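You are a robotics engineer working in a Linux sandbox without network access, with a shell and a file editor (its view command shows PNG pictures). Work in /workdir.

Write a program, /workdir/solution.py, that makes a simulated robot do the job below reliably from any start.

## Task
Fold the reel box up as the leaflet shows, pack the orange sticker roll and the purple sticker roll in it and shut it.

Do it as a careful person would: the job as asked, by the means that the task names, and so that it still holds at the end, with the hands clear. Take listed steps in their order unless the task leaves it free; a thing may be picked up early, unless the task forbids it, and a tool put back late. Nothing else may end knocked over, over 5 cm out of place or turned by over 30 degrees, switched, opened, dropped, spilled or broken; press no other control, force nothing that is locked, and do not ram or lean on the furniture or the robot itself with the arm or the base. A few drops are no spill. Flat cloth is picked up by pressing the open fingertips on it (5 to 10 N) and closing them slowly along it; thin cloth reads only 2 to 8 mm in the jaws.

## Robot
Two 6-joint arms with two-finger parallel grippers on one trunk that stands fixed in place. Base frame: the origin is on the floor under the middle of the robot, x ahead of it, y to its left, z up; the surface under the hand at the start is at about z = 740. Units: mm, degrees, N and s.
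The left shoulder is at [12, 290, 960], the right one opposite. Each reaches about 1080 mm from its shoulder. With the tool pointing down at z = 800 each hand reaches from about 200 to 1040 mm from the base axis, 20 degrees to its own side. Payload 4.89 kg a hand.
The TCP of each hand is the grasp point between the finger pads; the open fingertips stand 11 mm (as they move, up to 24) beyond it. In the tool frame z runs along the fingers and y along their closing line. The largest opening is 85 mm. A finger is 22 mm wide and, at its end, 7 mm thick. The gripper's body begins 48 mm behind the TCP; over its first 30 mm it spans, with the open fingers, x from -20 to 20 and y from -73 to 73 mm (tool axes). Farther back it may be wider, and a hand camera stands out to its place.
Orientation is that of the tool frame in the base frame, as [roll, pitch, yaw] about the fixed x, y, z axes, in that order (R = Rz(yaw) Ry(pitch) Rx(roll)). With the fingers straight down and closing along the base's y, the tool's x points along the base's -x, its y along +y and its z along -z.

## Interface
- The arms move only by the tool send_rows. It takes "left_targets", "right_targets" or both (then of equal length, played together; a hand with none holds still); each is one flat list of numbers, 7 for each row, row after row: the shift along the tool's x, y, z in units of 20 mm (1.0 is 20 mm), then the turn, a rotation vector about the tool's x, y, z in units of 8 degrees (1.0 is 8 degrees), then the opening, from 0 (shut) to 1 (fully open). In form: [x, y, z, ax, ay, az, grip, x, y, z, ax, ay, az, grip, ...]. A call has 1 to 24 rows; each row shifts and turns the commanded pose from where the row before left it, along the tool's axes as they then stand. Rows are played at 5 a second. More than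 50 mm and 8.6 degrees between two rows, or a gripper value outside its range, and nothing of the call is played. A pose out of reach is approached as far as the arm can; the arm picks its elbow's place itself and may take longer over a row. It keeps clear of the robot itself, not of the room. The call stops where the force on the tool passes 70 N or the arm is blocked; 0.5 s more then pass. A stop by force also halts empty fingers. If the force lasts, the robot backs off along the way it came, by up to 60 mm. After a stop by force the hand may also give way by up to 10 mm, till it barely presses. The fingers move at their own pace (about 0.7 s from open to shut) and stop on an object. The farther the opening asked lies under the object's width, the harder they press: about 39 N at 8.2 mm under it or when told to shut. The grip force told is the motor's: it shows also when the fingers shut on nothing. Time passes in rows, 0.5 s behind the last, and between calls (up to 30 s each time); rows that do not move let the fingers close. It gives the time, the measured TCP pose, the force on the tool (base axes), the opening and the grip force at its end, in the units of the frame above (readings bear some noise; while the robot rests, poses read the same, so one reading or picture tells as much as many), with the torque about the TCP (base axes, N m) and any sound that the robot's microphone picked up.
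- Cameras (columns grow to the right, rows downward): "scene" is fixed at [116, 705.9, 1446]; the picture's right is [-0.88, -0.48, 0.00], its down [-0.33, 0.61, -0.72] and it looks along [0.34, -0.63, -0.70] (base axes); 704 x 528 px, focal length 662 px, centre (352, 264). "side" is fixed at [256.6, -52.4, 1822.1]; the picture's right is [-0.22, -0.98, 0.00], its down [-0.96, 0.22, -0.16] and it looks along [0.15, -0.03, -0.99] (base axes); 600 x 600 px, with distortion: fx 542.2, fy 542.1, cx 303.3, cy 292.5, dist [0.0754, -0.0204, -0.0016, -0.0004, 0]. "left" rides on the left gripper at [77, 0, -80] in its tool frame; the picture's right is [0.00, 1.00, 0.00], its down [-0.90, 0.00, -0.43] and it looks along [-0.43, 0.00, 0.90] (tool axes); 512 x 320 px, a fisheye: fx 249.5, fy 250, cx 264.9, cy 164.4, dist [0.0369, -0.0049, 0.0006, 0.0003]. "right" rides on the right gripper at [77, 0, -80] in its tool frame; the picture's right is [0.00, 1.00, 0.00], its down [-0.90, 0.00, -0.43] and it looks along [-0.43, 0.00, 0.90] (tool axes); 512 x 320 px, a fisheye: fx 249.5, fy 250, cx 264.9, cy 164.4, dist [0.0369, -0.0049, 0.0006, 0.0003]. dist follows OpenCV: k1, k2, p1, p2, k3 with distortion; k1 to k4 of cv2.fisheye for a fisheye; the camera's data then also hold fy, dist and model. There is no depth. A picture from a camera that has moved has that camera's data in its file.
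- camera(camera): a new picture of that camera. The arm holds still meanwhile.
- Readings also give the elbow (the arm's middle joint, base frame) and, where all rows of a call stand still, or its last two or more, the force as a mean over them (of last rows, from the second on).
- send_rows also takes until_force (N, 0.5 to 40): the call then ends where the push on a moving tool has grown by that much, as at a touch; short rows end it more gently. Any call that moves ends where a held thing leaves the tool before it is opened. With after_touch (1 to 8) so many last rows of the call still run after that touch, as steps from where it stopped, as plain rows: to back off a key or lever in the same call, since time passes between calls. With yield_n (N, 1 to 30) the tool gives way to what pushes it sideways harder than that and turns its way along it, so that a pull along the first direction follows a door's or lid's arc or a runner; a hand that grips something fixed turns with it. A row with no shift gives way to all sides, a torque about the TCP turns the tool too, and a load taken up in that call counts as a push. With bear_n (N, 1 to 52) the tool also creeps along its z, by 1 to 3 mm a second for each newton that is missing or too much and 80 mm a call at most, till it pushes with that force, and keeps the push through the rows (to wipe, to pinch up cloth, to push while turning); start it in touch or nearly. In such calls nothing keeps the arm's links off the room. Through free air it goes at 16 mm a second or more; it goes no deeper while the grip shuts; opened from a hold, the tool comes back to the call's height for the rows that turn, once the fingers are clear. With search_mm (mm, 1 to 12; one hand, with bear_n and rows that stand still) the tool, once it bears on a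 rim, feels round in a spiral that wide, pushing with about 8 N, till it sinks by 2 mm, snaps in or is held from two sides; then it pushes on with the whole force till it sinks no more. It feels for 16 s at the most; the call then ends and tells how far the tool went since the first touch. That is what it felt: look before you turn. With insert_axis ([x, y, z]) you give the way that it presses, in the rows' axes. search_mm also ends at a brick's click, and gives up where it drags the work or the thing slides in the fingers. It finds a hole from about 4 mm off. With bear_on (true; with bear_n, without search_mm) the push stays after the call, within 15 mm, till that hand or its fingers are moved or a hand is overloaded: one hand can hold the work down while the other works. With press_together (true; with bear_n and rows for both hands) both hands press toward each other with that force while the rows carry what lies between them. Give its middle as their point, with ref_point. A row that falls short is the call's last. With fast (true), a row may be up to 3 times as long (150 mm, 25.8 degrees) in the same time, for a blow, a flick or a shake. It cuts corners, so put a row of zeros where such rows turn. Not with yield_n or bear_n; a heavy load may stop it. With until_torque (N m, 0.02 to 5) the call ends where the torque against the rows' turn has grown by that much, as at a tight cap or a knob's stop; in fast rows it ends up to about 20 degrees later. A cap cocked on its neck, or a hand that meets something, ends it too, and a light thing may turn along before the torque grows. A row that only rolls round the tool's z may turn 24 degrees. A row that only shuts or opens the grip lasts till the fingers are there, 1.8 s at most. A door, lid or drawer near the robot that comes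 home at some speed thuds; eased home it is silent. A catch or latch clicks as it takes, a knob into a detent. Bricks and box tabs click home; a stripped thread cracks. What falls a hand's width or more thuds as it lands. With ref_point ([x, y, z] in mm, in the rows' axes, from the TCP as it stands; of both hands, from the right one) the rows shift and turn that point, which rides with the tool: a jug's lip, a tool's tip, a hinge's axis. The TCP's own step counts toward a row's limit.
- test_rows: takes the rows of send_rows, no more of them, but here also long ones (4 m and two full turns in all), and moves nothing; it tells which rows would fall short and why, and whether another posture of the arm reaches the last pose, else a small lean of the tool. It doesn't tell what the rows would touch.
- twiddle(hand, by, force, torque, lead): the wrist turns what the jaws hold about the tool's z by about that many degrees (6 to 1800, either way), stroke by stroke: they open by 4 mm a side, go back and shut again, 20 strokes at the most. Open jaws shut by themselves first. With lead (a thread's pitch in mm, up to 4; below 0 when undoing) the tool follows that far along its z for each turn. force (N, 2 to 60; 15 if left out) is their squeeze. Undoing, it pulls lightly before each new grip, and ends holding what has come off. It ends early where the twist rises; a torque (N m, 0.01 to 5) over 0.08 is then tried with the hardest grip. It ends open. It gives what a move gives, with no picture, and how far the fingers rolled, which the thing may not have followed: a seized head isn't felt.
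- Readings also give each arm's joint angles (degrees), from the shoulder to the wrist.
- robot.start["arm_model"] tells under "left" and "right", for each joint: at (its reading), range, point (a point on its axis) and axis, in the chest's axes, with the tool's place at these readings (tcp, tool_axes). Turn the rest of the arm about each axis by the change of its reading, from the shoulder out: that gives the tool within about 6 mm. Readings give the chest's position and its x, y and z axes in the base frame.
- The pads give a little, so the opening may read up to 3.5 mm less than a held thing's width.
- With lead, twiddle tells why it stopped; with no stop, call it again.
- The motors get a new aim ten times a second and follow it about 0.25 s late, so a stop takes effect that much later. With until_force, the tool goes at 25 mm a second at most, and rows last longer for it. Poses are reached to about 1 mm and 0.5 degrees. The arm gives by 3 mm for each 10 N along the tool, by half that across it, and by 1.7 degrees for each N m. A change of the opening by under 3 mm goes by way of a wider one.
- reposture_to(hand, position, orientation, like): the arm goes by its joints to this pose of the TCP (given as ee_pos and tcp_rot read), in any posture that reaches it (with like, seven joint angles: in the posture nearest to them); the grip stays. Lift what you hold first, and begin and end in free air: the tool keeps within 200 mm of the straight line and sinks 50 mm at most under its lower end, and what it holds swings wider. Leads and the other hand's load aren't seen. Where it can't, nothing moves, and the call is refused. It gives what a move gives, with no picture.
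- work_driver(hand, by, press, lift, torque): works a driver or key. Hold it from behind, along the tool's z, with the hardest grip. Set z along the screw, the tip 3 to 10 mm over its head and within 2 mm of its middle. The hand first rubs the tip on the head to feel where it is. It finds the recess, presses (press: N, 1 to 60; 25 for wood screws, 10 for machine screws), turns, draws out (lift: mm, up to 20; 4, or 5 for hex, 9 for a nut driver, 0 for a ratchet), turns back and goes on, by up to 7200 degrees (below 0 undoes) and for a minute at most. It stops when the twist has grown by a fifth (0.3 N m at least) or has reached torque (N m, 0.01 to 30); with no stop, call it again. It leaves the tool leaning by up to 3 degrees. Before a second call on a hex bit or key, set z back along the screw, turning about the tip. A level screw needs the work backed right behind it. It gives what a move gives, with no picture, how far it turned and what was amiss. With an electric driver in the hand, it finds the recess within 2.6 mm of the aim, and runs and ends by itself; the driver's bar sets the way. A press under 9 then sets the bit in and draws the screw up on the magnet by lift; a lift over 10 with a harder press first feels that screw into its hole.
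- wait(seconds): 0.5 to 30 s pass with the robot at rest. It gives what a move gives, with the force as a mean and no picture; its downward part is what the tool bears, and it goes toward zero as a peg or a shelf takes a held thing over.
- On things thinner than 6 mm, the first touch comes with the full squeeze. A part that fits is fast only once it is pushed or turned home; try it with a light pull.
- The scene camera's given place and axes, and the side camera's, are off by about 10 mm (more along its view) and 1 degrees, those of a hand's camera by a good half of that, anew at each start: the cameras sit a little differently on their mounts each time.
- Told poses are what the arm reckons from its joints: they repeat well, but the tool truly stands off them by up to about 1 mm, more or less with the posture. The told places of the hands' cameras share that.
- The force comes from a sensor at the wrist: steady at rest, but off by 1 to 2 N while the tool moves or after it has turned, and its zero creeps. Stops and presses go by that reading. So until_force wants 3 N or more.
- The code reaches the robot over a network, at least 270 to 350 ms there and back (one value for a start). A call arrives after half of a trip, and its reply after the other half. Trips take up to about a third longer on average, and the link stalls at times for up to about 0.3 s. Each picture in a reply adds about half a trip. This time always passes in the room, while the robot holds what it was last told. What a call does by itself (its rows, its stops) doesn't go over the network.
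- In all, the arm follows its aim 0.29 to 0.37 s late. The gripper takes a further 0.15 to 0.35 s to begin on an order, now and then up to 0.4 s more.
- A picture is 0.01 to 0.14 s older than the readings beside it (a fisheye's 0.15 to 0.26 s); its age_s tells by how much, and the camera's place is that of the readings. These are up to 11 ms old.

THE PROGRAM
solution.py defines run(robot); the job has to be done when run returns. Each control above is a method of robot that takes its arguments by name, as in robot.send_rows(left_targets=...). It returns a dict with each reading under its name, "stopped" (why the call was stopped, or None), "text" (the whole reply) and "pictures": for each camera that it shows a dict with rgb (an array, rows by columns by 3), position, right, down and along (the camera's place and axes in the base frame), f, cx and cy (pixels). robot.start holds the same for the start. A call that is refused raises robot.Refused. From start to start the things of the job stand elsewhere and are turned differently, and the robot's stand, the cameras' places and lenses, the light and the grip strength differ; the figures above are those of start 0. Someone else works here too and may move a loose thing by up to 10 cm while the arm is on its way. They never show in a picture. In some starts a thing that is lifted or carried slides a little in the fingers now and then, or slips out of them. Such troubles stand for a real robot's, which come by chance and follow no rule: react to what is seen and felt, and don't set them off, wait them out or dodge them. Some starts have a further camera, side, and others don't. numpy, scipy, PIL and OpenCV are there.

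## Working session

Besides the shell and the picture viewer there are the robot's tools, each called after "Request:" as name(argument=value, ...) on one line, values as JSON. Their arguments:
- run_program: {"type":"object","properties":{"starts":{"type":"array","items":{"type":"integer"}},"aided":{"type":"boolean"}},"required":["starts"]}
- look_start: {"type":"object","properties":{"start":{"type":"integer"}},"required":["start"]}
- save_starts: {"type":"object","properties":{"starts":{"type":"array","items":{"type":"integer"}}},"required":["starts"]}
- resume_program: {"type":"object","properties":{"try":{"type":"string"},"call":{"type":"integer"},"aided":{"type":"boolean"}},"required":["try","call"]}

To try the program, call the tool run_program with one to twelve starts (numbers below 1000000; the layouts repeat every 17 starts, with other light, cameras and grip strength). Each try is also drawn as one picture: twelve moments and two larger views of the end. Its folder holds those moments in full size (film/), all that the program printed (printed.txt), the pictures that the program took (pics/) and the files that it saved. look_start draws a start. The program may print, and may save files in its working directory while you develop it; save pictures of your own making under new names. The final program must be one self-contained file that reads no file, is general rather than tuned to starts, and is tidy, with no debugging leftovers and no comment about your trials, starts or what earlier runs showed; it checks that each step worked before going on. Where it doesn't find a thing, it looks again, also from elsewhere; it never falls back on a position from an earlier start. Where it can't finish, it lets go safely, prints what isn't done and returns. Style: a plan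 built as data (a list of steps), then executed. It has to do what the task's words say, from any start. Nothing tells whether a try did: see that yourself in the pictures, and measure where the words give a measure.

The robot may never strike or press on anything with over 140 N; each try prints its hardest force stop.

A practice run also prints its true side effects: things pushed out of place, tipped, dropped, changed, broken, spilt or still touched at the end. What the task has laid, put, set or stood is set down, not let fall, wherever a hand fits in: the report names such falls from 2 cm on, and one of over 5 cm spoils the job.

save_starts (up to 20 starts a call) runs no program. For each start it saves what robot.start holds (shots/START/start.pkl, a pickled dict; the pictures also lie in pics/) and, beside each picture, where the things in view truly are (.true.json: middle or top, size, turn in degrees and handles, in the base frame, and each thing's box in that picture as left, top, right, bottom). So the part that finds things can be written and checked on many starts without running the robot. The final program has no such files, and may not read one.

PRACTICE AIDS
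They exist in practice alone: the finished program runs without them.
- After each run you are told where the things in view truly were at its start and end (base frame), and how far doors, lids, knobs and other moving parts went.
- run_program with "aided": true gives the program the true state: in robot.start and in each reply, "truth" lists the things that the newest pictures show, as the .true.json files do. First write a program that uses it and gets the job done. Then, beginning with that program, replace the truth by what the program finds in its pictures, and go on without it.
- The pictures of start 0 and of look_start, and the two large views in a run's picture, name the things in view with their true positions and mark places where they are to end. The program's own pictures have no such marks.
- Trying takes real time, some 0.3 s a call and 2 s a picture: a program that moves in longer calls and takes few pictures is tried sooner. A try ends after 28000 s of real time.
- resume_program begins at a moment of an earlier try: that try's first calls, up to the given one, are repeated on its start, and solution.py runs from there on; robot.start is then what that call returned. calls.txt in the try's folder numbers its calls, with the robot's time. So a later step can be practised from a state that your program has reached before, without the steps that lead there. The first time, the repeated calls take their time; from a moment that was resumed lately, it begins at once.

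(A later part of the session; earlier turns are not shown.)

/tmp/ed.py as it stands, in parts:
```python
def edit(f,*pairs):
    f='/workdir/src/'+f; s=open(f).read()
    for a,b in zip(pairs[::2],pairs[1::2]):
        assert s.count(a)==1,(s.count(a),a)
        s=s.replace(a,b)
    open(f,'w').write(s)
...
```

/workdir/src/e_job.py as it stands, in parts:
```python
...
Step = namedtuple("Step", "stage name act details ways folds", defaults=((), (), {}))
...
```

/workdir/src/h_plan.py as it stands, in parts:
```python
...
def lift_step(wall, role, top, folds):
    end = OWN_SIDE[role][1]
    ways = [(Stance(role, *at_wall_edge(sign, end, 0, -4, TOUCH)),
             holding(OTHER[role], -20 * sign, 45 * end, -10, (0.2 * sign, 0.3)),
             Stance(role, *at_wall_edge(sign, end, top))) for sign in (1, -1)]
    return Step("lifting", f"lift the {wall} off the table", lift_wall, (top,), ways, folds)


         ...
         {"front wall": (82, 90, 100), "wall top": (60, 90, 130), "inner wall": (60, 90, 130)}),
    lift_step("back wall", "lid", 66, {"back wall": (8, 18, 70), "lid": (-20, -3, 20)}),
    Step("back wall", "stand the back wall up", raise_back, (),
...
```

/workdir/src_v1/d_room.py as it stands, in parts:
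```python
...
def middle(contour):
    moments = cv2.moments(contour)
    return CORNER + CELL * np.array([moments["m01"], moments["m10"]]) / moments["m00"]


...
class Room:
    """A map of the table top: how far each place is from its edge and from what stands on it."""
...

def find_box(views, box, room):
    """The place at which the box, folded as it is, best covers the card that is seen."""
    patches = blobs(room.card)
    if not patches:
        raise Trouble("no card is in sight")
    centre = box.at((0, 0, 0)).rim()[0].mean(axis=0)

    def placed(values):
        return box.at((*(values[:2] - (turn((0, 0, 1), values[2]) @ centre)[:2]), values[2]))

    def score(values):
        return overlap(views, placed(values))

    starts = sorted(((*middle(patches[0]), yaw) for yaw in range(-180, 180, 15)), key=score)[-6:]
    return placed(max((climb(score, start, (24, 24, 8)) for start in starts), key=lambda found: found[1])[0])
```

```bash
cd /workdir && cat src/e_job.py src/g_pack.py
```

```text
# --------------------------------------------------------------------------- job

Stance = namedtuple("Stance", "role tip along camera_side opening", defaults=(DOWN, TO_ROBOT, 0.0))
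Step = namedtuple("Step", "stage name act details ways folds", defaults=((), (), {}))
SIGN = {"far": 1, "near": -1}
OTHER = {"lid": "front", "front": "lid"}
OWN_SIDE = {"lid": TO_LID, "front": TO_FRONT}
OVERVIEW = {"lid": (0, 200, 280), "front": (0, -100, 280)}
SURVEYS = [[(650, 260, -160), (360, 260, -160)], [(560, 450, 0), (450, 50, -330)]]
SURVEY_HEIGHT, HOVER = 380, 90


def hover_over(height):
    return max(height + 20, HOVER)


def spread_over(places, mirror, local):
    """Where a direction of the box frame points for each of many places of the box."""
    cos, sin = cs(places[:, 2])
    x, y, z = mirror * local[0], local[1], local[2]
    return np.column_stack([cos * x - sin * y, sin * x + cos * y, np.full(len(places), z)])


def points_over(places, mirror, local):
    return spread_over(places, mirror, local) + places * (1, 1, 0) + (0, 0, TABLE)


class Job:
    """What is known of the table, the box and the rolls, and the moves that all steps share."""

    def __init__(self, robot):
        self.arms = Arms(robot)
        self.cameras = {hand: Camera() for hand in HANDS}
        self.box, self.room = Box((0, 0, 0)), None
        self.rolls, self.packed, self.tried = {}, [], Counter()

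    def views(self, hands=HANDS):
        return [View(self.arms.picture(hand), self.cameras[hand]) for hand in hands]

    def move(self, step=40, swing=8, **paths):
        """Play paths that are given by the hands' roles."""
        self.arms.move({self.box.hands[role]: path for role, path in paths.items()}, step, swing)

    def force(self, role):
        return self.arms.force(self.box.hands[role]) @ self.box.axes

    def rise(self, height, hands=HANDS):
        lifts = {hand: TABLE + height - tip_of(self.arms.aim[hand])[2] for hand in hands}
        paths = {hand: [self.arms.shifted(hand, (0, 0, lift))] for hand, lift in lifts.items() if lift > 5}
        if paths:
            self.arms.move(paths)

    # looking

    def survey(self, rows):
        """Pictures of the whole table from high above."""
        self.rise(SURVEY_HEIGHT - 80)
        views = []
        for x, *ys in rows:
            self.arms.travel({hand: [tool_pose((x, y, TABLE + SURVEY_HEIGHT), opening=FULL)]
                              for hand, y in zip(HANDS, ys)})
            views += self.views()
        return views

    def overview(self, camera_side=None):
        """Pictures of the box from above its two ends."""
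        self.arms.travel({
            hand: [tool_pose(within_reach(hand, self.box.point(OVERVIEW[role])), DOWN,
                             self.box.axes @ OWN_SIDE[role] if camera_side is None else camera_side, FULL)]
            for role, hand in self.box.hands.items()})
        return self.views()

    def note_rolls(self, views):
        """Take down where the rolls in these pictures lie; tell which they are."""
        found = {colour: find_roll(views, colour, self.room) for colour in views[0].rolls}
        found = {colour: spot for colour, spot in found.items() if spot is not None}
        self.rolls.update(found)
        return found

    def look(self, expected=None):
        """Find the box afresh; measure the creases for which a new angle is expected."""
        expected = expected or {}
        for search in (None, None, *SURVEYS):
            if search:
                views = self.survey(search)
                self.box = find_box(views, self.box, Room(views))
            views = self.overview()
            box, agreement = measure(views, self.box.folded(expected), list(expected))
            if agreement < 0.93 and expected:
                box, agreement = max((box, agreement), measure(views, self.box, list(expected)),
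                                     key=lambda fit: fit[1])
            if agreement > 0.75:
                self.box = box
                self.note_rolls(views)
                return
            self.box = self.box.at(climb(lambda place: overlap(views, box.at(place)),
                                         self.box.place, (32, 32, 8), rounds=5)[0])
        raise Trouble("the box does not look as it should")

    def glance(self, role):
        """Make sure from close by that the box still lies where it was seen."""
        views = self.views([self.box.hands[role]])
        box, agreement = fit_edges(views, self.box, trust=5)
        if agreement < 0.6:
            box = box.at(climb(lambda place: overlap(views, box.at(place)), box.place, (24, 24, 6))[0])
        if np.linalg.norm((box.place - self.box.place) * (1, 1, 2)) > 7:
            raise Trouble("the box has moved")

    # making room

    def roll_gap(self, points):
        gaps = [np.linalg.norm(points[..., :2] - spot, axis=-1) - ROLL_RADIUS
                for colour, spot in self.rolls.items() if colour not in self.packed]
        return np.minimum.reduce([np.full(points.shape[:-1], 999.0), *gaps])

    def placed(self, places, stance):
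        """A stance's hand, and its fingertip and directions for each of many places of the box."""
        side, _, along = tool_pose(*stance[1:]).axes.T
        return (self.box.hands[stance.role], points_over(places, self.box.mirror, stance.tip),
                *(spread_over(places, self.box.mirror, way) for way in (along, side)))

    def stance_margin(self, places, stance):
        """How much room and reach a stance has to spare, for each of many places of the box."""
        (hand, tips, along, _), height = self.placed(places, stance), stance.tip[2]
        margins = [reach_margin(hand, tips, along) - 12,
                   reach_margin(hand, tips + (0, 0, hover_over(height) - height), along) - 12,
                   look_up(self.room.clear, tips) - 50]
        if height < 35:
            margins.append(self.roll_gap(tips) - 16)
        if height < 5:
            margins.append(look_up(self.room.inside, tips))
        return np.minimum.reduce(margins)

    def way_margin(self, places, way):
        """The least margin of a way's stances and of the gap between the two arms."""
        holder = arm_line(*self.placed(places, way[1]))
        gaps = [arm_gap(arm_line(*self.placed(places, stance)), holder) for stance in (way[0], *way[2:])]
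        return np.min([self.stance_margin(places, stance) for stance in way] + gaps, axis=0)

    def margin(self, step, places=None):
        places = self.box.place[None] if places is None else places
        return np.maximum.reduce([self.way_margin(places, way) for way in step.ways])

    def box_gap(self, places):
        """How far the box keeps from rolls and obstacles over all these places."""
        rim = self.box.local(self.box.rim()[0])[::3]
        points = np.array([self.box.at(place).point(rim) for place in places])
        return np.minimum(self.roll_gap(points), look_up(self.room.clear, points)).min()

    def handles(self):
        """The stances in which a hand can pinch a side that stands up."""
        return [Stance(role, (sign * (SIDE_X + 30 * cos), 0, 30), (-sign * cos, 0, -sin), OWN_SIDE[role], 26)
                for side, sign in SIGN.items() if self.box.folds[f"{side} side"] > 75
                for cos, sin in [cs(self.box.folds[f"{side} side"])] for role in OTHER]

    def best_move(self, steps, spare):
        """The handle and the place, with a free way to it, at which most steps ahead have room."""
        places = self.box.place + np.mgrid[-240:241:10, -240:241:10, -45:46:5].reshape(3, -1).T
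        places = places[(self.box.mirror * cs(places[:, 2])[0] > 0.4) & (look_up(self.room.inside, places) > 90)]
        handles = [handle for handle in self.handles() if self.stance_margin(self.box.place[None], handle) > -8]
        if not handles:
            return None, self.box.place
        grips = np.array([self.stance_margin(places, handle) for handle in handles])
        margins = np.minimum.accumulate([self.margin(steps[0], places) - spare]
                                        + [self.margin(step, places) for step in steps[1:] if step.ways])
        effort = np.linalg.norm((places - self.box.place) * (1, 1, 3), axis=1)
        merit = (np.clip(margins + 4, 0, 16).sum(axis=0) + 4 * np.minimum(margins[0], 12) - effort / 30
                 + 20 * np.minimum(grips.max(axis=0), 0))
        least_gap = min(self.box_gap([self.box.place]) - 2, 12)
        for i in np.argsort(-merit)[:4000]:
            if self.box_gap([places[i]]) >= least_gap and \
                    self.box_gap(np.linspace(self.box.place, places[i], 9)) >= least_gap:
                return handles[np.argmax(np.minimum(grips[:, i], 30))], places[i]
        return None, self.box.place

    def make_room(self, steps, spare):
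        """Move the box to a better place if the next step has not this much room to spare where it lies."""
        for _ in range(3):
            here = self.margin(steps[0])
            if here >= spare:
                return
            handle, place = self.best_move(steps, spare)
            if handle is None or self.margin(steps[0], place[None]) < here + 3:
                return
            self.slide(handle, place)

    def slide(self, handle, place):
        """Pinch a side and draw the box along the table."""
        def poses(places, opening):
            return {handle.role: [self.box.at(spot).tool(*handle[1:4], opening) for spot in places]}

        self.stand_aside(OTHER[handle.role], (self.box.place[1], place[1]))
        self.take_stances([handle])
        self.move(**poses([self.box.place] * 5, 0))
        self.move(12, 3, **poses(np.linspace(self.box.place, place, 5), 0))
        self.box = self.box.at(place)
        self.move(**poses([place] * 5, handle.opening))
        self.rise(HOVER)
        self.look()

    def stand_aside(self, role, busy_ys):
        hand = self.box.hands[role]
        y = max(busy_ys) + 300 if hand == "left" else max(min(busy_ys) - 300, -430)
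        self.arms.travel({hand: [tool_pose(within_reach(hand, np.array([480, y, TABLE + 320])), opening=FULL)]})

    # beginning and ending a step

    def take_stances(self, stances):
        """Hover, check on the box, then lower the hands, feeling for anything in their way."""
        def poses(height):
            return {self.box.hands[role]: [self.box.tool((x, y, height(z)), *rest)]
                    for role, (x, y, z), *rest in stances}

        if not self.arms.travel(poses(hover_over)):
            raise Trouble("a hand cannot reach its place")
        self.glance(stances[0].role)
        if self.arms.move(poses(lambda z: z + 20), until_force=8):
            raise Trouble("something lies under a hand")
        self.arms.move(poses(lambda z: z), step=6)

    def bear_down(self, role, force):
        """Make a hand that presses on the box do so with about this force."""
        hand = self.box.hands[role]
        sunk = self.arms.tip(hand)[2] - tip_of(self.arms.aim[hand])[2]
        lift = np.clip(sunk * (1 - force / max(self.arms.force(hand)[2], 10)), -10, 10)
        self.move(6, **{role: [self.arms.shifted(hand, (0, 0, lift))]})

    def perform(self, steps, spare):
        """Do the first of these steps and check the folds that it is to make."""
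        step = steps[0]
        if not step.ways:
            return step.act(self, *step.details)
        self.make_room(steps, spare)
        way = max(step.ways, key=lambda way: min(self.way_margin(self.box.place[None], way)[0], 25)
                  - 10 * self.tried[way])
        self.tried[way] += 1
        self.take_stances(way[:2])
        step.act(self, way[0], *step.details)
        self.rise(HOVER)
        self.look({name: expected for name, (_, expected, _) in step.folds.items()})
        for name, (least, _, most) in step.folds.items():
            if not least <= self.box.folds[name] <= most:
                raise Trouble(f"the {name} stands at {self.box.folds[name]:.0f} degrees")

    def let_go(self):
        """Set down whatever a hand carries, open the fingers a little and lift the hands clear."""
        for hand in HANDS:
            width = self.arms.width(hand)
            if self.arms.holds(hand):
                if width > ROLL_RADIUS:
                    drop = self.arms.tip(hand)[2] - TABLE
                    self.arms.move({hand: [self.arms.shifted(hand, (0, 0, -drop))]}, step=3, until_force=4)
                self.arms.move({hand: [self.arms.shifted(hand, opening=min(width + 15, FULL))] * 4})
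        for _ in range(3):
            with suppress(Trouble):
                return self.rise(SURVEY_HEIGHT - 120)


# ----------------------------------------------------------------------- packing

GRASP_OPENING, GRASP_HEIGHT, LOW_CARRY, HIGH_CARRY = 76, 4, 32, 70


def roll_pose(spot, height, azimuth, lean, opening):
    """The pose that holds a roll at spot with the fingertips at that height over the table."""
    side = np.array([*cs(azimuth), 0])
    along = DOWN - side * np.tan(np.radians(lean))
    tip = np.array([*spot, TABLE + height]) + side * (GRASP_HEIGHT - ROLL_HEIGHT / 2) * np.tan(np.radians(lean))
    return tool_pose(tip, along, side, 2 * ROLL_RADIUS)._replace(opening=opening)


def choose_grasp(job, colour):
    """The hand, azimuth and lean that leave the fingers and the hand most room at a roll."""
    spot, rim = job.rolls[colour], job.box.rim()[0]
    others = [other for name, other in job.rolls.items() if name != colour]
    lean = 12 if look_up(job.room.clear, spot) < 130 else 0
    fingers = [(x, y, 15) for x in (-11, 11) for y in (-50, 50)]
    body = [(0, -73, -50), (0, 73, -50), (100, -30, -80), (100, 30, -80), (-70, -30, -85), (-70, 30, -85)]

    def merit(grasp):
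        hand, azimuth = grasp
        pose = roll_pose(spot, GRASP_HEIGHT, azimuth, lean, GRASP_OPENING)
        low, high = (pose.place + np.array(points) @ pose.axes.T for points in (fingers, body))
        gaps = [25, look_up(job.room.clear, np.vstack([low, high])).min(),
                np.linalg.norm(np.vstack([low, high])[:, None] - rim, axis=2).min(),
                *(np.linalg.norm(low[:, :2] - other, axis=1).min() - ROLL_RADIUS for other in others)]
        reach = reach_margin(hand, np.array([*spot, TABLE + HOVER]), pose.axes[:, 2])
        return (min(gaps) + 2 * min(reach, 12) - abs(azimuth - 180) / 40
                - np.linalg.norm(spot - SHOULDER[hand]) / 100)

    return *max(((hand, azimuth) for hand in HANDS for azimuth in range(105, 256, 15)), key=merit), lean


def seek_roll(job, colour):
    if colour not in job.rolls and not any(colour in job.note_rolls(job.survey(rows)) for rows in SURVEYS):
        raise Trouble(f"the {colour} roll is not in sight")


def spot_in_box(job, colour):
    return job.box.local(np.array([*job.rolls[colour], TABLE]))[:2]


def stowed(job, colour):
    """Whether a roll is seen in the box, leaving room for the other if that is still to come."""
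    if colour not in job.rolls:
        return False
    spot = np.abs(spot_in_box(job, colour))
    return spot.max() < 52 and (spot[0] > 20 or bool(job.packed))


def pick_roll(job, colour):
    """Hover over a roll till it is seen to lie under the hand, then grip it."""
    arms, spot = job.arms, job.rolls[colour]
    hand, azimuth, lean = choose_grasp(job, colour)
    role = "lid" if hand == job.box.hands["lid"] else "front"
    opening = GRASP_OPENING - 10 * (np.abs(spot_in_box(job, colour)).max() < SIDE_X)
    job.stand_aside(OTHER[role], (spot[1], job.box.place[1]))
    del job.rolls[colour]

    def pose(height, opening=opening):
        return roll_pose(spot, height, azimuth, lean, opening)

    for heights in ((280, 150), (60,)):
        if not arms.travel({hand: [pose(height) for height in heights]}):
            raise Trouble(f"the {colour} roll is out of reach")
        expected, spot = spot, find_roll(job.views([hand]), colour, job.room)
        if spot is None or np.linalg.norm(spot - expected) > 15:
            raise Trouble(f"the {colour} roll has moved")
    if arms.move({hand: [pose(55), pose(GRASP_HEIGHT)]}, until_force=6):
        raise Trouble("something lies under a finger")
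    arms.move({hand: [pose(GRASP_HEIGHT, 0)] * 7})
    if abs(arms.width(hand) - 2 * ROLL_RADIUS) > 7:
        raise Trouble(f"the fingers have missed the {colour} roll")
    return role, spot, azimuth, lean


def carry_path(start, goal):
    """Spots and heights that lead from start round the lid and over a wall to goal (box frame)."""
    x, y = start
    path = [(x, y, LOW_CARRY if max(abs(x), abs(y)) > 140 else HIGH_CARRY)]
    if y > 50 and np.hypot(x, y) > 80:
        x = np.copysign(max(abs(x), 170), x)
        path += [(x, y, LOW_CARRY), (x, 0, LOW_CARRY)]
        y = 0
    scale = min(140 / max(abs(x), abs(y), 1), 1)
    return path + [(x * scale, y * scale, path[-1][2]), (x * scale, y * scale, HIGH_CARRY), (*goal, HIGH_CARRY)]


def carry_in(job, colour, goal):
    """Carry a roll low to the box and set it down on the box's floor."""
    role, spot, azimuth, lean = pick_roll(job, colour)
    arms, box, hand = job.arms, job.box, job.box.hands[role]
    square = np.degrees(np.arctan2(*(box.axes @ TO_ROBOT)[1::-1]))

    def pose(x, y, height, heading=square):
        return roll_pose(box.point((x, y, 0))[:2], height, heading, lean, 0)

    path = carry_path(box.local(np.array([*spot, TABLE]))[:2], goal)
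    floor = GRASP_HEIGHT + 2 * HALF_CARD
    arms.move({hand: [pose(*point, azimuth) for point in path[:-1]] + [pose(*path[-1])]}, step=25, swing=6)
    arms.wait(0.5)
    try:
        job.glance(role)
        if arms.move({hand: [pose(*goal, floor + 14)]}, until_force=5):
            raise Trouble(f"the {colour} roll meets something in the box")
    except Trouble:
        arms.move({hand: [pose(*goal, HIGH_CARRY)] + [pose(*point[:2], HIGH_CARRY, azimuth)
                                                      for point in path[-2::-1]]}, step=25)
        raise
    arms.move({hand: [pose(*goal, floor - 2)]}, step=2, until_force=4)
    arms.move({hand: [arms.shifted(hand, opening=2 * ROLL_RADIUS + 10)] * 5})
    job.rise(150, [hand])


def pack(job, colour):
    """Put a roll into the box, beside the other one, and see that it lies there."""
    seek_roll(job, colour)
    if not stowed(job, colour):
        taken = spot_in_box(job, job.packed[0])[0] if job.packed else -32
        carry_in(job, colour, (-np.sign(taken) * np.clip(64 - abs(taken), 30, 41), 0))
        job.look()
        if not stowed(job, colour):
            raise Trouble(f"the {colour} roll does not lie in the box")
    job.packed.append(colour)
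```

```bash
cd /workdir && cat src/f_skills.py; cat build.py sm.sh
```

```text
# ----------------------------------------------------------------------- folding

FINGER, LEAST_SLOPE = 11.0, 42.0


def find_things(job):
    """Map the table, find the blank and the rolls, and learn how the cameras sit."""
    views = []
    for rows in SURVEYS:
        views += job.survey(rows)
        job.room = Room(views)
        job.box, _ = fit_edges(views, find_box(views, job.box, job.room), reaches=(14, 10))
        if len(job.note_rolls(views)) == 2:
            break
    for azimuth in (110, 180, 250):
        views += job.overview((*cs(azimuth), 0))
    job.box, agreement = fit_edges(views, job.box, (), list(job.cameras.values()), (14, 10, 6, 3, 3))
    if agreement < 0.8:
        raise Trouble("the blank is not clearly seen")
    job.room = Room(views)
    job.room.mark_obstacles(job.box)
    job.note_rolls(views)


def depth_of(name):
    panel = PANELS[name]
    return np.max((np.array(panel.outline) - panel.crease) @ panel.out)


def feel_table(job, worker):
    """Lower the fingertip gently till it touches the table; give the height at which it does."""
    def lower(height):
        job.move(**{worker.role: [job.box.tool((*worker.tip[:2], height), *worker[2:])]})

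    idle = job.force(worker.role)[2]
    for height in np.arange(1, -5, -1.0):
        lower(height)
        if job.force(worker.role)[2] - idle > 1.8:
            break
    level = job.arms.tip(job.box.hands[worker.role])[2] - TABLE
    if level > 2.2:
        raise Trouble("the fingertip has landed on the card")
    lower(level + 0.3)
    return level


def lift_edge(job, worker, out, pose, force, top=54):
    """Press the fingertip against a flat panel's edge and take the edge up by friction.

    pose gives the tool for an angle of the panel and a depth of the press.  Tells whether
    the edge has stayed on the finger, and how far the press has pushed the box.
    """
    role, idle, press = worker.role, job.force(worker.role), -1.0

    def load():
        return (job.force(role) - idle) @ out

    job.bear_down(OTHER[role], 45)
    while press < 15 and load() < force - 2:
        press += min((force + 1 - load()) / 2.5, 3.5)
        job.move(2, **{role: [pose(0, press)]})
    pushed = (tip_of(pose(0, 0)) - job.arms.tip(job.box.hands[role])) @ job.box.axes @ out
    job.move(**{role: [pose(angle, press) for angle in (*range(6, top + 1, 6), *[top] * 4)]})
    return load() > 2.5, max(pushed, 0)


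def fold_up(job, worker, name, overbend, seconds):
    """Lift a panel by its edge, get under it, fold it well past its place and hold it there."""
    role, depth = worker.role, depth_of(name)
    crease, out = (np.array([*pair, 0.0]) for pair in PANELS[name][1:3])

    def finger(gap, height):
        return job.box.tool(crease + out * (gap + FINGER) + (0, 0, height), DOWN, worker.camera_side)

    def on_edge(angle, press):
        cos, sin = cs(angle)
        return finger((depth - press) * cos, level + (depth - 4) * sin)

    def under_edge(angle):
        cos, sin = cs(angle)
        return finger((depth - 3) * cos + HALF_CARD * sin, max((depth - 5) * sin - 2, level + 1.5))

    def on_face(angle):
        cos, sin = cs(angle)
        radius = depth - (6 if name.endswith("side") else 8)
        return finger((depth if angle < 90 else radius) * cos + HALF_CARD * sin,
                      radius * sin + HALF_CARD * (1 - cos))

    level = feel_table(job, worker)
    for _ in range(3 if job.box.folds[name] < 14 else 0):
        lifted, pushed = lift_edge(job, worker, out, on_edge, 19)
        crease = crease - out * pushed * 0.8
        job.move(**{role: [finger(depth / 2, depth + 4), finger(depth + 8, depth), finger(depth + 8, 12)]})
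        job.move(3, **{role: [finger(depth + 5, level + 1.5)]})
        if lifted:
            break
    job.move(**{role: [under_edge(angle) for angle in range(0, 49, 8)]
                + [on_face(angle) for angle in np.linspace(60, overbend, 14)]})
    job.arms.wait(seconds)
    job.move(**{role: [on_face(angle) for angle in np.linspace(min(overbend, 140), 50, 6)] + [finger(40, HOVER)]})


def ear_spot(side, end, angle):
    """Where the fingertip goes to hold an ear at that angle."""
    cos, sin = cs(angle)
    outward = -40 * sin + HALF_CARD * cos + FINGER * np.clip(3 * cos, -1, 1)
    return SIGN[side] * (SIDE_X + 2 + outward), end * (EAR_Y + 40 * cos + HALF_CARD * sin + 12), 25


def fold_ear(job, worker, side, end):
    """Sweep an ear round, well past square, and hold it there."""
    def sweep(*angles):
        return [job.box.tool(ear_spot(side, end, angle)) for angle in np.linspace(*angles)]

    job.move(**{worker.role: sweep(-30, 160, 16)})
    job.arms.wait(3)
    job.move(**{worker.role: sweep(160, 100, 4) + [job.box.tool((*ear_spot(side, end, 100)[:2], HOVER))]})


def square_side(job, worker, side):
    """Push a side upright, which folding its ears has leant outward."""
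    def finger(gap):
        return job.box.tool((SIGN[side] * (SIDE_X + HALF_CARD + FINGER + gap), 0, worker.tip[2]))

    job.move(8, **{worker.role: [finger(-2)] * 6 + [finger(15)]})


def at_wall_edge(side, end, angle, press=0.0, level=0.0):
    """A fingertip at a side edge of the front or the back wall, leaning out of the wall's way as that rises."""
    cos, sin = cs(angle)
    return (side * (SIDE_X + FINGER - press), end * (BACK_Y + 41 * cos), level + 41 * sin), (0, end * angle / 300, -1)


def lift_wall(job, worker, top):
    """Lift the front or the back wall by one of its side edges, where it cannot buckle."""
    side, end = np.sign(worker.tip[:2])

    def on_edge(angle, press):
        return job.box.tool(*at_wall_edge(side, end, angle, press, level))

    level = feel_table(job, worker)
    lift_edge(job, worker, (side, 0, 0), on_edge, 19, top)
    job.move(10, **{worker.role: [on_edge(top, -40)]})


def raise_front(job, worker):
    """Get the finger under the front strip's end, fold the wall up and the strip in over it."""
    def finger(gap, height):
        return job.box.tool((0, FRONT_Y - FINGER - gap, height), DOWN, TO_FRONT)

    def under_end(angle):
        cos, sin = cs(angle)
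        return finger(93 * cos + HALF_CARD * sin, 93 * sin - np.interp(angle, [50, 90], [15, 24]))

    job.move(12, front=[finger(96, worker.tip[2])] + [under_end(angle) for angle in range(20, 101, 10)]
             + [finger(-25, 60), finger(-25, 52)])
    job.arms.wait(5)
    job.move(front=[finger(0, 70), finger(30, 70), finger(70, 70), finger(80, 120)])


def astride(outer_y, inner_z, lean, opening=33):
    """Open fingers astride the front wall, by the outer tip's y and the inner tip's height."""
    cos, sin = cs(lean)
    return (0, outer_y + opening * cos / 2, inner_z - opening * sin / 2), (0, sin, -cos), TO_ROBOT, opening


def roll_over(job, worker):
    """Turn the inner wall down over the ears, pinch it to the wall and press its tabs home."""
    def poses(*rows):
        return [job.box.tool(*astride(*row)) for row in rows]

    def on_top(height, opening=0):
        return job.box.tool((0, WALL_TOP_Y, height), opening=opening)

    clicks = job.arms.clicks
    job.move(10, front=poses((-170, 68, 20), (-130, 78, 20), (-105, 72, 20), (-90, 62, 20), (-82, 54, 20)))
    job.move(4, 4, front=poses((-81, 45, 15), (-81, 38, 8), (-81, 30, 0), (-81, 8, 0)))
    job.move(front=[pose for opening in (26, 20, 14) for pose in poses((-81, 8, 0, opening)) * 4]
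             + [on_top(8, 4)] * 5)
    job.arms.wait(2)
    job.move(front=[on_top(8, 30)] * 5)
    job.move(20, front=[on_top(70, 30)] + [on_top(70)] * 5 + [on_top(55)])
    job.move(2, front=[on_top(41)])
    job.arms.wait(3)
    if job.arms.clicks == clicks and job.arms.tip(job.box.hands["front"])[2] > TABLE + 52:
        raise Trouble("the tabs have not gone home")


def on_lid(tip, along, wall=38, lid=0):
    """A place and a direction in the lid's frame (x, from its hinge outward, off its inner face), in the box's."""
    axes = turn((1, 0, 0), wall + lid)
    return tuple((0, BACK_Y + WALL * cs(wall)[0], HALF_CARD + WALL * cs(wall)[1]) + axes @ tip), tuple(axes @ along)


def at_flap(wall, bend, opening, depth=12, lid=0):
    """Fingers over the flap, bent by that much, their tips at that depth from its crease."""
    cos, sin = cs(bend)
    return *on_lid((0, LID + depth * cos, depth * sin), (0, -cos, -sin), wall, lid), TO_ROBOT, opening


def pinch_flap(job, depth):
    """Slip the lid hand's fingers over the flap from its end and shut them, that far from its crease."""
    wall, lid, flap = (job.box.folds[name] for name in ("back wall", "lid", "flap"))
    bend = max(flap, LEAST_SLOPE - wall - lid) if depth > 0 else 0
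    end, _ = on_lid((0, LID + FLAP * cs(flap)[0], FLAP * cs(flap)[1]), DOWN, wall, lid)
    along = np.array(at_flap(wall, bend, 0, depth, lid)[1])
    job.move(lid=[job.box.tool(end - along * gap, along, opening=40) for gap in (40, 10)])
    job.move(8, lid=[job.box.tool(*at_flap(wall, bend, opening, depth, lid)) for opening in [40] + [0] * 7])
    if job.arms.width(job.box.hands["lid"]) < 1:
        raise Trouble("the fingers have missed the flap")
    return wall + lid * LID / (WALL + LID)


def release_flap(job):
    hand = job.box.hands["lid"]
    job.move(lid=[job.arms.shifted(hand, opening=40)] * 5)
    job.move(lid=[job.arms.shifted(hand, -85 * job.arms.aim[hand].axes[:, 2])])


def raise_back(job, worker):
    """Pinch the flap and draw the lid up, taut, so that the back wall's crease takes the fold."""
    def poses(walls, depth):
        return [job.box.tool(*at_flap(wall, max(LEAST_SLOPE - wall, 15), 0, depth)) for wall in walls]

    start = pinch_flap(job, 12)
    job.move(15, lid=poses(np.linspace(start + 10, 92, 9), 14))
    job.arms.wait(5)
    job.move(15, lid=poses((80, 70, 60, 50), 12))
    release_flap(job)


def by_wing(side, gap, height, *folds):
    """Shut fingers beside a wing, their inner edge that far out from its crease and that high over the lid."""
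    return *on_lid((SIGN[side] * (WING_X + 7 + gap), 78, height), (-0.17 * SIGN[side], 0, -1), *folds), TO_FRONT


def fold_wing(job, worker, side):
    """Hold the lid by its end; sweep a wing round, well past square, and hold it there."""
    def finger(gap, height):
        return job.box.tool(*by_wing(side, gap, height, job.box.folds["back wall"], job.box.folds["lid"]))

    def on_wing(angle):
        cos, sin = cs(angle)
        gap, height = np.interp(angle, [0, 90], [-5, 0]), np.interp(angle, [0, 60, 100, 150], [-22, -7, -6, -2])
        return finger((WING if angle < 90 else WING - 8) * cos + HALF_CARD * sin + gap,
                      (WING - 8) * sin - HALF_CARD * cos + height)

    pinch_flap(job, -20)
    job.move(front=[finger(WING + 15, -24)])
    job.move(6, front=[on_wing(angle) for angle in np.linspace(0, 168, 22)])
    job.arms.wait(8)
    job.move(front=[on_wing(angle) for angle in np.linspace(140, 50, 6)] + [finger(WING, 90)])
    release_flap(job)


def fold_flap(job, worker):
    """Pinch the flap and turn it about its crease, the lid held taut."""
    def poses(*bends):
        return [job.box.tool(*at_flap(wall, bend, 0, 13)) for bend in np.linspace(*bends)]

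    wall = pinch_flap(job, 13)
    job.move(lid=poses(15, 95, 11))
    job.arms.wait(4)
    job.move(lid=poses(85, 55, 4))
    release_flap(job)


def behind_lid(slope, radius=78, lean=38, wall=90, gap=0):
    """Shut fingers on the lid's outer face, the lid at that slope and the back wall at that angle."""
    (cos, sin), (tilt_cos, tilt_sin) = cs(slope), cs(slope + lean)
    off, up = HALF_CARD + FINGER * abs(tilt_sin) + gap, radius + FINGER * tilt_cos
    tip = (0, BACK_Y + WALL * cs(wall)[0] + up * cos + off * sin,
           HALF_CARD + WALL * cs(wall)[1] + up * sin - off * cos)
    return tip, (0, -cs(lean)[1], -cs(lean)[0]), TO_LID


def shut(job, worker):
    """Push the lid over, bend the flap in, guide it behind the front wall and press the lid down."""
    def push(*where):
        return job.box.tool(*behind_lid(*where))

    def guide(y, z):
        return job.box.tool((0, y, z), (0, cs(15)[1], -cs(15)[0]), TO_FRONT)

    def on_flap(slope, angle, depth, gap=0):
        (cos, sin), (flap_cos, flap_sin), off = cs(slope), cs(slope + angle), HALF_CARD + gap
        return guide(BACK_Y + LID * cos + depth * flap_cos + off * flap_sin - FINGER * cs(15)[0],
                     WALL + HALF_CARD + LID * sin + depth * flap_sin - off * flap_cos - FINGER * cs(15)[1])

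    wall = min(job.box.folds["back wall"], 45)
    slope = min(wall + job.box.folds["lid"], 50)
    job.move(lid=[push(slope, 140, 45, wall, 35), push(slope, 80, 45, wall, 15)])
    job.move(10, 5, lid=[push(55, 80, 45, 50), push(75, 80, 40, 68), push(100, 78, 38, 88),
                         push(115, 75), push(130, 73), push(140, 76), push(152)])
    job.move(front=[guide(WALL_TOP_Y, 58), guide(-130, 60), guide(-140, 140)])
    job.arms.wait(0.5)
    held_at = job.box.origin
    job.box, _ = fit_edges(job.views([job.box.hands["front"]]),
                           job.box.folded({"back wall": 90, "lid": 60}), ["lid", "flap"], trust=5)
    radius = 78 - np.clip(job.box.local(held_at)[1], 0, 6)
    job.move(front=[on_flap(152, 45, 32, 15)])
    job.move(6, front=[on_flap(152, angle, depth) for angle, depth in ((65, 32), (75, 31), (90, 29), (104, 27))])
    job.move(4, front=[on_flap(slope, 104, 26) for slope in (157, 162, 166)] + [guide(-78.5, 56)] * 3,
             lid=[push(slope, radius) for slope in (157, 162, 166, 169, 172, 174)])
    job.move(10, front=[guide(-90, 60), guide(-130, 90)])
    job.move(2, lid=[push(178, radius), push(181.3, radius)])
    job.arms.wait(2)
    job.move(lid=[push(160)])
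import sys,glob,base64,zlib,py_compile
# build.py final | dev [stop] | resume RUN CALL [stop] ; extra files after --
a=sys.argv[1:]; extra=a[a.index('--')+1:] if '--' in a else []; a=a[:a.index('--')] if '--' in a else a
s=''.join(open(f).read() for f in sorted(glob.glob('src/*.py')))
if a[0]!='final':
    res=None; call=0
    if a[0]=='resume':
        call=int(a[2]); res=base64.b64encode(zlib.compress(open(glob.glob(f'runs/{a[1]}*/state_{call}.pkl')[0],'rb').read())).decode(); a=a[2:]
    s+=f'\nRESUME={res!r}\nCALL0={call}\nSTOP={a[1] if len(a)>1 else 0}\n'+open('dev/hook.py').read()+''.join(open(f).read() for f in extra)
open('solution.py','w').write(s); py_compile.compile('solution.py',doraise=True); print(len(s.split('\n')),'lines')
#!/bin/bash
# one line per step
for d in runs/$1*; do echo $d; python3 - $d/log.txt <<'PY'
import sys,re
out=[]
for l in open(sys.argv[1]):
    l=re.sub(r'\s+',' ',l).strip()
    if l.startswith('Done'): continue
    if l.startswith('#'):
        m=re.match(r'# (\d+) (.*) call (\d+) t (\d+) ?(.*)',l); w=[x for x in m[2].split() if x not in('the','fold','up','in','and')]
        out.append(f"{' '.join(w[:3])} @{m[3]} {m[5].replace('.','')}")
    elif l.startswith('glance'):
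        q=float(l[8:12])
        if q<.8: out[-1]+=' |'+l
    elif l.startswith('look'):
        m=re.match(r'look q(\S+) (\[.*?\]) ?(\[.*?\])?(.*)',l); e=max(abs(float(v)) for v in m[3][1:-1].split()) if m[3] else 0
        out[-1]+=(f' q{m[1]}' if float(m[1])<.9 else '')+(f' ERR{m[3]}' if 2<e<358 else '')+(m[4].replace('/nan','') or ' '+m[2])
    elif 'as much as was asked' in l: out[-1]+=' touch'
    elif 'heard' in l: out[-1]+=' '+l[l.index('heard'):-2]
    else: out[-1]+=' |'+re.sub(r"Trouble with '.*?'",'TROUBLE',l)[:170]
print('\n'.join(out))
PY
done
```

```bash
cd /workdir && cat /tmp/ed.py && cat dev/hook.py && python3 - <<'EOF'
import sys; sys.path.insert(0,'/tmp')
from ed import *
edit('src/h_plan.py','return Step("lifting", f"lift the {wall} off the table"','return Step(f"{wall} edge", f"lift the {wall} off the table"')
edit('src/h_plan.py','{"back wall": (8, 18, 70), "lid": (-20, -3, 20)}','{"back wall": (11, 18, 70), "lid": (-20, -3, 20)}')
edit('src/d_room.py','''def find_box(views, box, room):
    """The place at which the box, folded as it is, best covers the card that is seen."""''','''def find_box(views, box, room, turned=180):
    """The place at which the box, folded as it is and turned by that much at most, best covers the card."""''')
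edit('src/d_room.py','''    starts = sorted(((*middle(patches[0]), yaw) for yaw in range(-180, 180, 15)), key=score)[-6:]''','''    starts = sorted(((*middle(patches[0]), box.place[2] + yaw) for yaw in range(-turned, turned, 15)), key=score)[-6:]''')
edit('src/e_job.py','self.box = find_box(views, self.box, Room(views))','self.box = find_box(views, self.box, Room(views), 60)')
EOF
python3 build.py dev
```

```text
def edit(f,*pairs):
    f='/workdir/src/'+f; s=open(f).read()
    for a,b in zip(pairs[::2],pairs[1::2]):
        assert s.count(a)==1,(s.count(a),a)
        s=s.replace(a,b)
    open(f,'w').write(s)
def section(f,start,end,new):
    f='/workdir/src/'+f; s=open(f).read(); a=s.index(start); b=s.index(end,a) if end else len(s)
    open(f,'w').write(s[:a]+new+s[b:])


# ---- development hook
import traceback as _tb, pickle as _pk, json as _js
_print=print
def print(*a):
    with open('log.txt','a') as f: _print(*a,file=f)
    if str(a[0]).startswith(('Trouble','Not done','The box')): _print(*a)
np.set_printoptions(precision=1,suppress=True,linewidth=200)
class _Proxy:
    def __init__(s,r): s.r=r; s.start=r.start; s.Refused=r.Refused; s.T={}; s.n=CALL0; s.t=0; s.note(r.start); s.n=CALL0
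    def note(s,r):
        s.n+=1; s.t=r.get('t',s.t)
        for a in r.get('truth') or []: s.T[a['name'].replace('reel box ','')]=a
        odd=[l[:200] for l in r.get('text','').split('\n') if l and not l.startswith(('stops so far','taken','left_','right_','chest','t:','left joints','right joints'))]
        if odd and r is not s.start: print('   TEXT',s.n,s.t,odd)
        return r
    def __getattr__(s,k): return lambda **kw:s.note(getattr(s.r,k)(**kw))
def _truth(job,name):
    m={'far':'right','near':'left'} if job.box.mirror>0 else {'far':'left','near':'right'}
    n=' '.join(m.get(w,w) for w in name.split()).replace('wing','lid wing').replace('flap','lid flap')
    return job.arms.robot.T.get(n,{}).get('now',np.nan)
def _wrap():
    look,slide,perform,fit,meas=Job.look,Job.slide,Job.perform,fit_edges,measure
    def measure2(v,b,c):
        r=meas(v,b,c); _S['q']=r[1]
        if r[1]<.9: print('   low agreement',round(r[1],2),r[0].place,{k:round(r[0].folds[k]) for k in c})
        return r
    globals()['measure']=measure2
    def look2(s,c={}):
        look(s,c); b=s.arms.robot.T.get('reel box'); e=s.box.place-[*b['centre'][:2],b['yaw']] if b else ''
        print(f"  look q{_S['q']:.2f}",s.box.place,e,*[f"{''.join(w[0] for w in k.split())}={s.box.folds[k]:.0f}/{_truth(s,k):.0f}" for k in c])
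    def slide2(s,h,p): print('  slide',h.role,round(h.tip[0]),s.box.place,'->',p); slide(s,h,p)
    def perform2(s,steps,*a):
        r=s.arms.robot; i=_S['n']-len(steps)
        print(f'# {i} {steps[0].name} call {r.n} t {r.t:.0f}', s.margin(steps[0]).round() if steps[0].ways else '')
        if i: _pk.dump(dict(i=i,todo=[x.name for x in steps],place=s.box.place,folds=s.box.folds,rolls=s.rolls,packed=s.packed,cams={h:vars(c) for h,c in s.cameras.items()},aim={h:tuple(p) for h,p in s.arms.aim.items()},clear=np.uint8(np.minimum(s.room.clear,250)),inside=np.int8(np.clip(s.room.inside,-120,120))),open(f'state_{r.n}.pkl','wb'))
        perform(s,steps,*a)
    def glance2(s,role):
        def fit2(*a,**k):
            r=fit(*a,**k); print(f'  glance q{r[1]:.2f}',r[0].place-s.box.place); return r
        globals()['fit_edges']=fit2
        try: glance(s,role)
        finally: globals()['fit_edges']=fit
    glance=Job.glance
    Job.look,Job.slide,Job.perform,Job.glance=look2,slide2,perform2,glance2
    if RESUME:
        import base64,zlib
        st=_pk.loads(zlib.decompress(base64.b64decode(RESUME))); init=Job.__init__
        def init2(s,r):
            init(s,r); s.box=Box(st['place'],st['folds']); s.rolls=st['rolls']; s.packed=st['packed']
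            for h in HANDS: vars(s.cameras[h]).update(st['cams'][h]); s.arms.aim[h]=Pose(*st['aim'][h])
            s.room=Room.__new__(Room); s.room.clear=np.float32(st['clear']); s.room.inside=np.float32(st['inside'])
        Job.__init__=init2
    if STOP: del PLAN[STOP:]
    _S['n']=len(PLAN)
    if 'FROM' in globals(): del PLAN[:FROM]
    elif RESUME: PLAN[:]=[x for x in PLAN if x.name in st['todo']] if 'todo' in st else PLAN[st['i']+(st['i']>9):]
_S={}; _run=run
def run(robot):
    _wrap()
    try: _run(_Proxy(robot))
    except Exception: print('Trouble: crash',_tb.format_exc()[-900:])
1452 linesTraceback (most recent call last):
  File "<stdin>", line 3, in <module>
  File "/tmp/ed.py", line 2, in edit
    f='/workdir/src/'+f; s=open(f).read()
                           ~~~~^^^
FileNotFoundError: [Errno 2] No such file or directory: '/workdir/src/src/h_plan.py'
```

```bash
cd /workdir && python3 - <<'EOF'
import sys; sys.path.insert(0,'/tmp')
from ed import *
edit('h_plan.py','return Step("lifting", f"lift the {wall} off the table"','return Step(f"{wall} edge", f"lift the {wall} off the table"')
edit('h_plan.py','{"back wall": (8, 18, 70), "lid": (-20, -3, 20)}','{"back wall": (11, 18, 70), "lid": (-20, -3, 20)}')
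edit('d_room.py','''def find_box(views, box, room):
    """The place at which the box, folded as it is, best covers the card that is seen."""''','''def find_box(views, box, room, turned=180):
    """The place at which the box, folded as it is and turned by that much at most, best covers the card."""''')
edit('d_room.py','''    starts = sorted(((*middle(patches[0]), yaw) for yaw in range(-180, 180, 15)), key=score)[-6:]''','''    starts = sorted(((*middle(patches[0]), box.place[2] + yaw) for yaw in range(-turned, turned, 15)), key=score)[-6:]''')
edit('e_job.py','self.box = find_box(views, self.box, Room(views))','self.box = find_box(views, self.box, Room(views), 60)')
EOF
python3 build.py dev
```

```text
1452 lines
```

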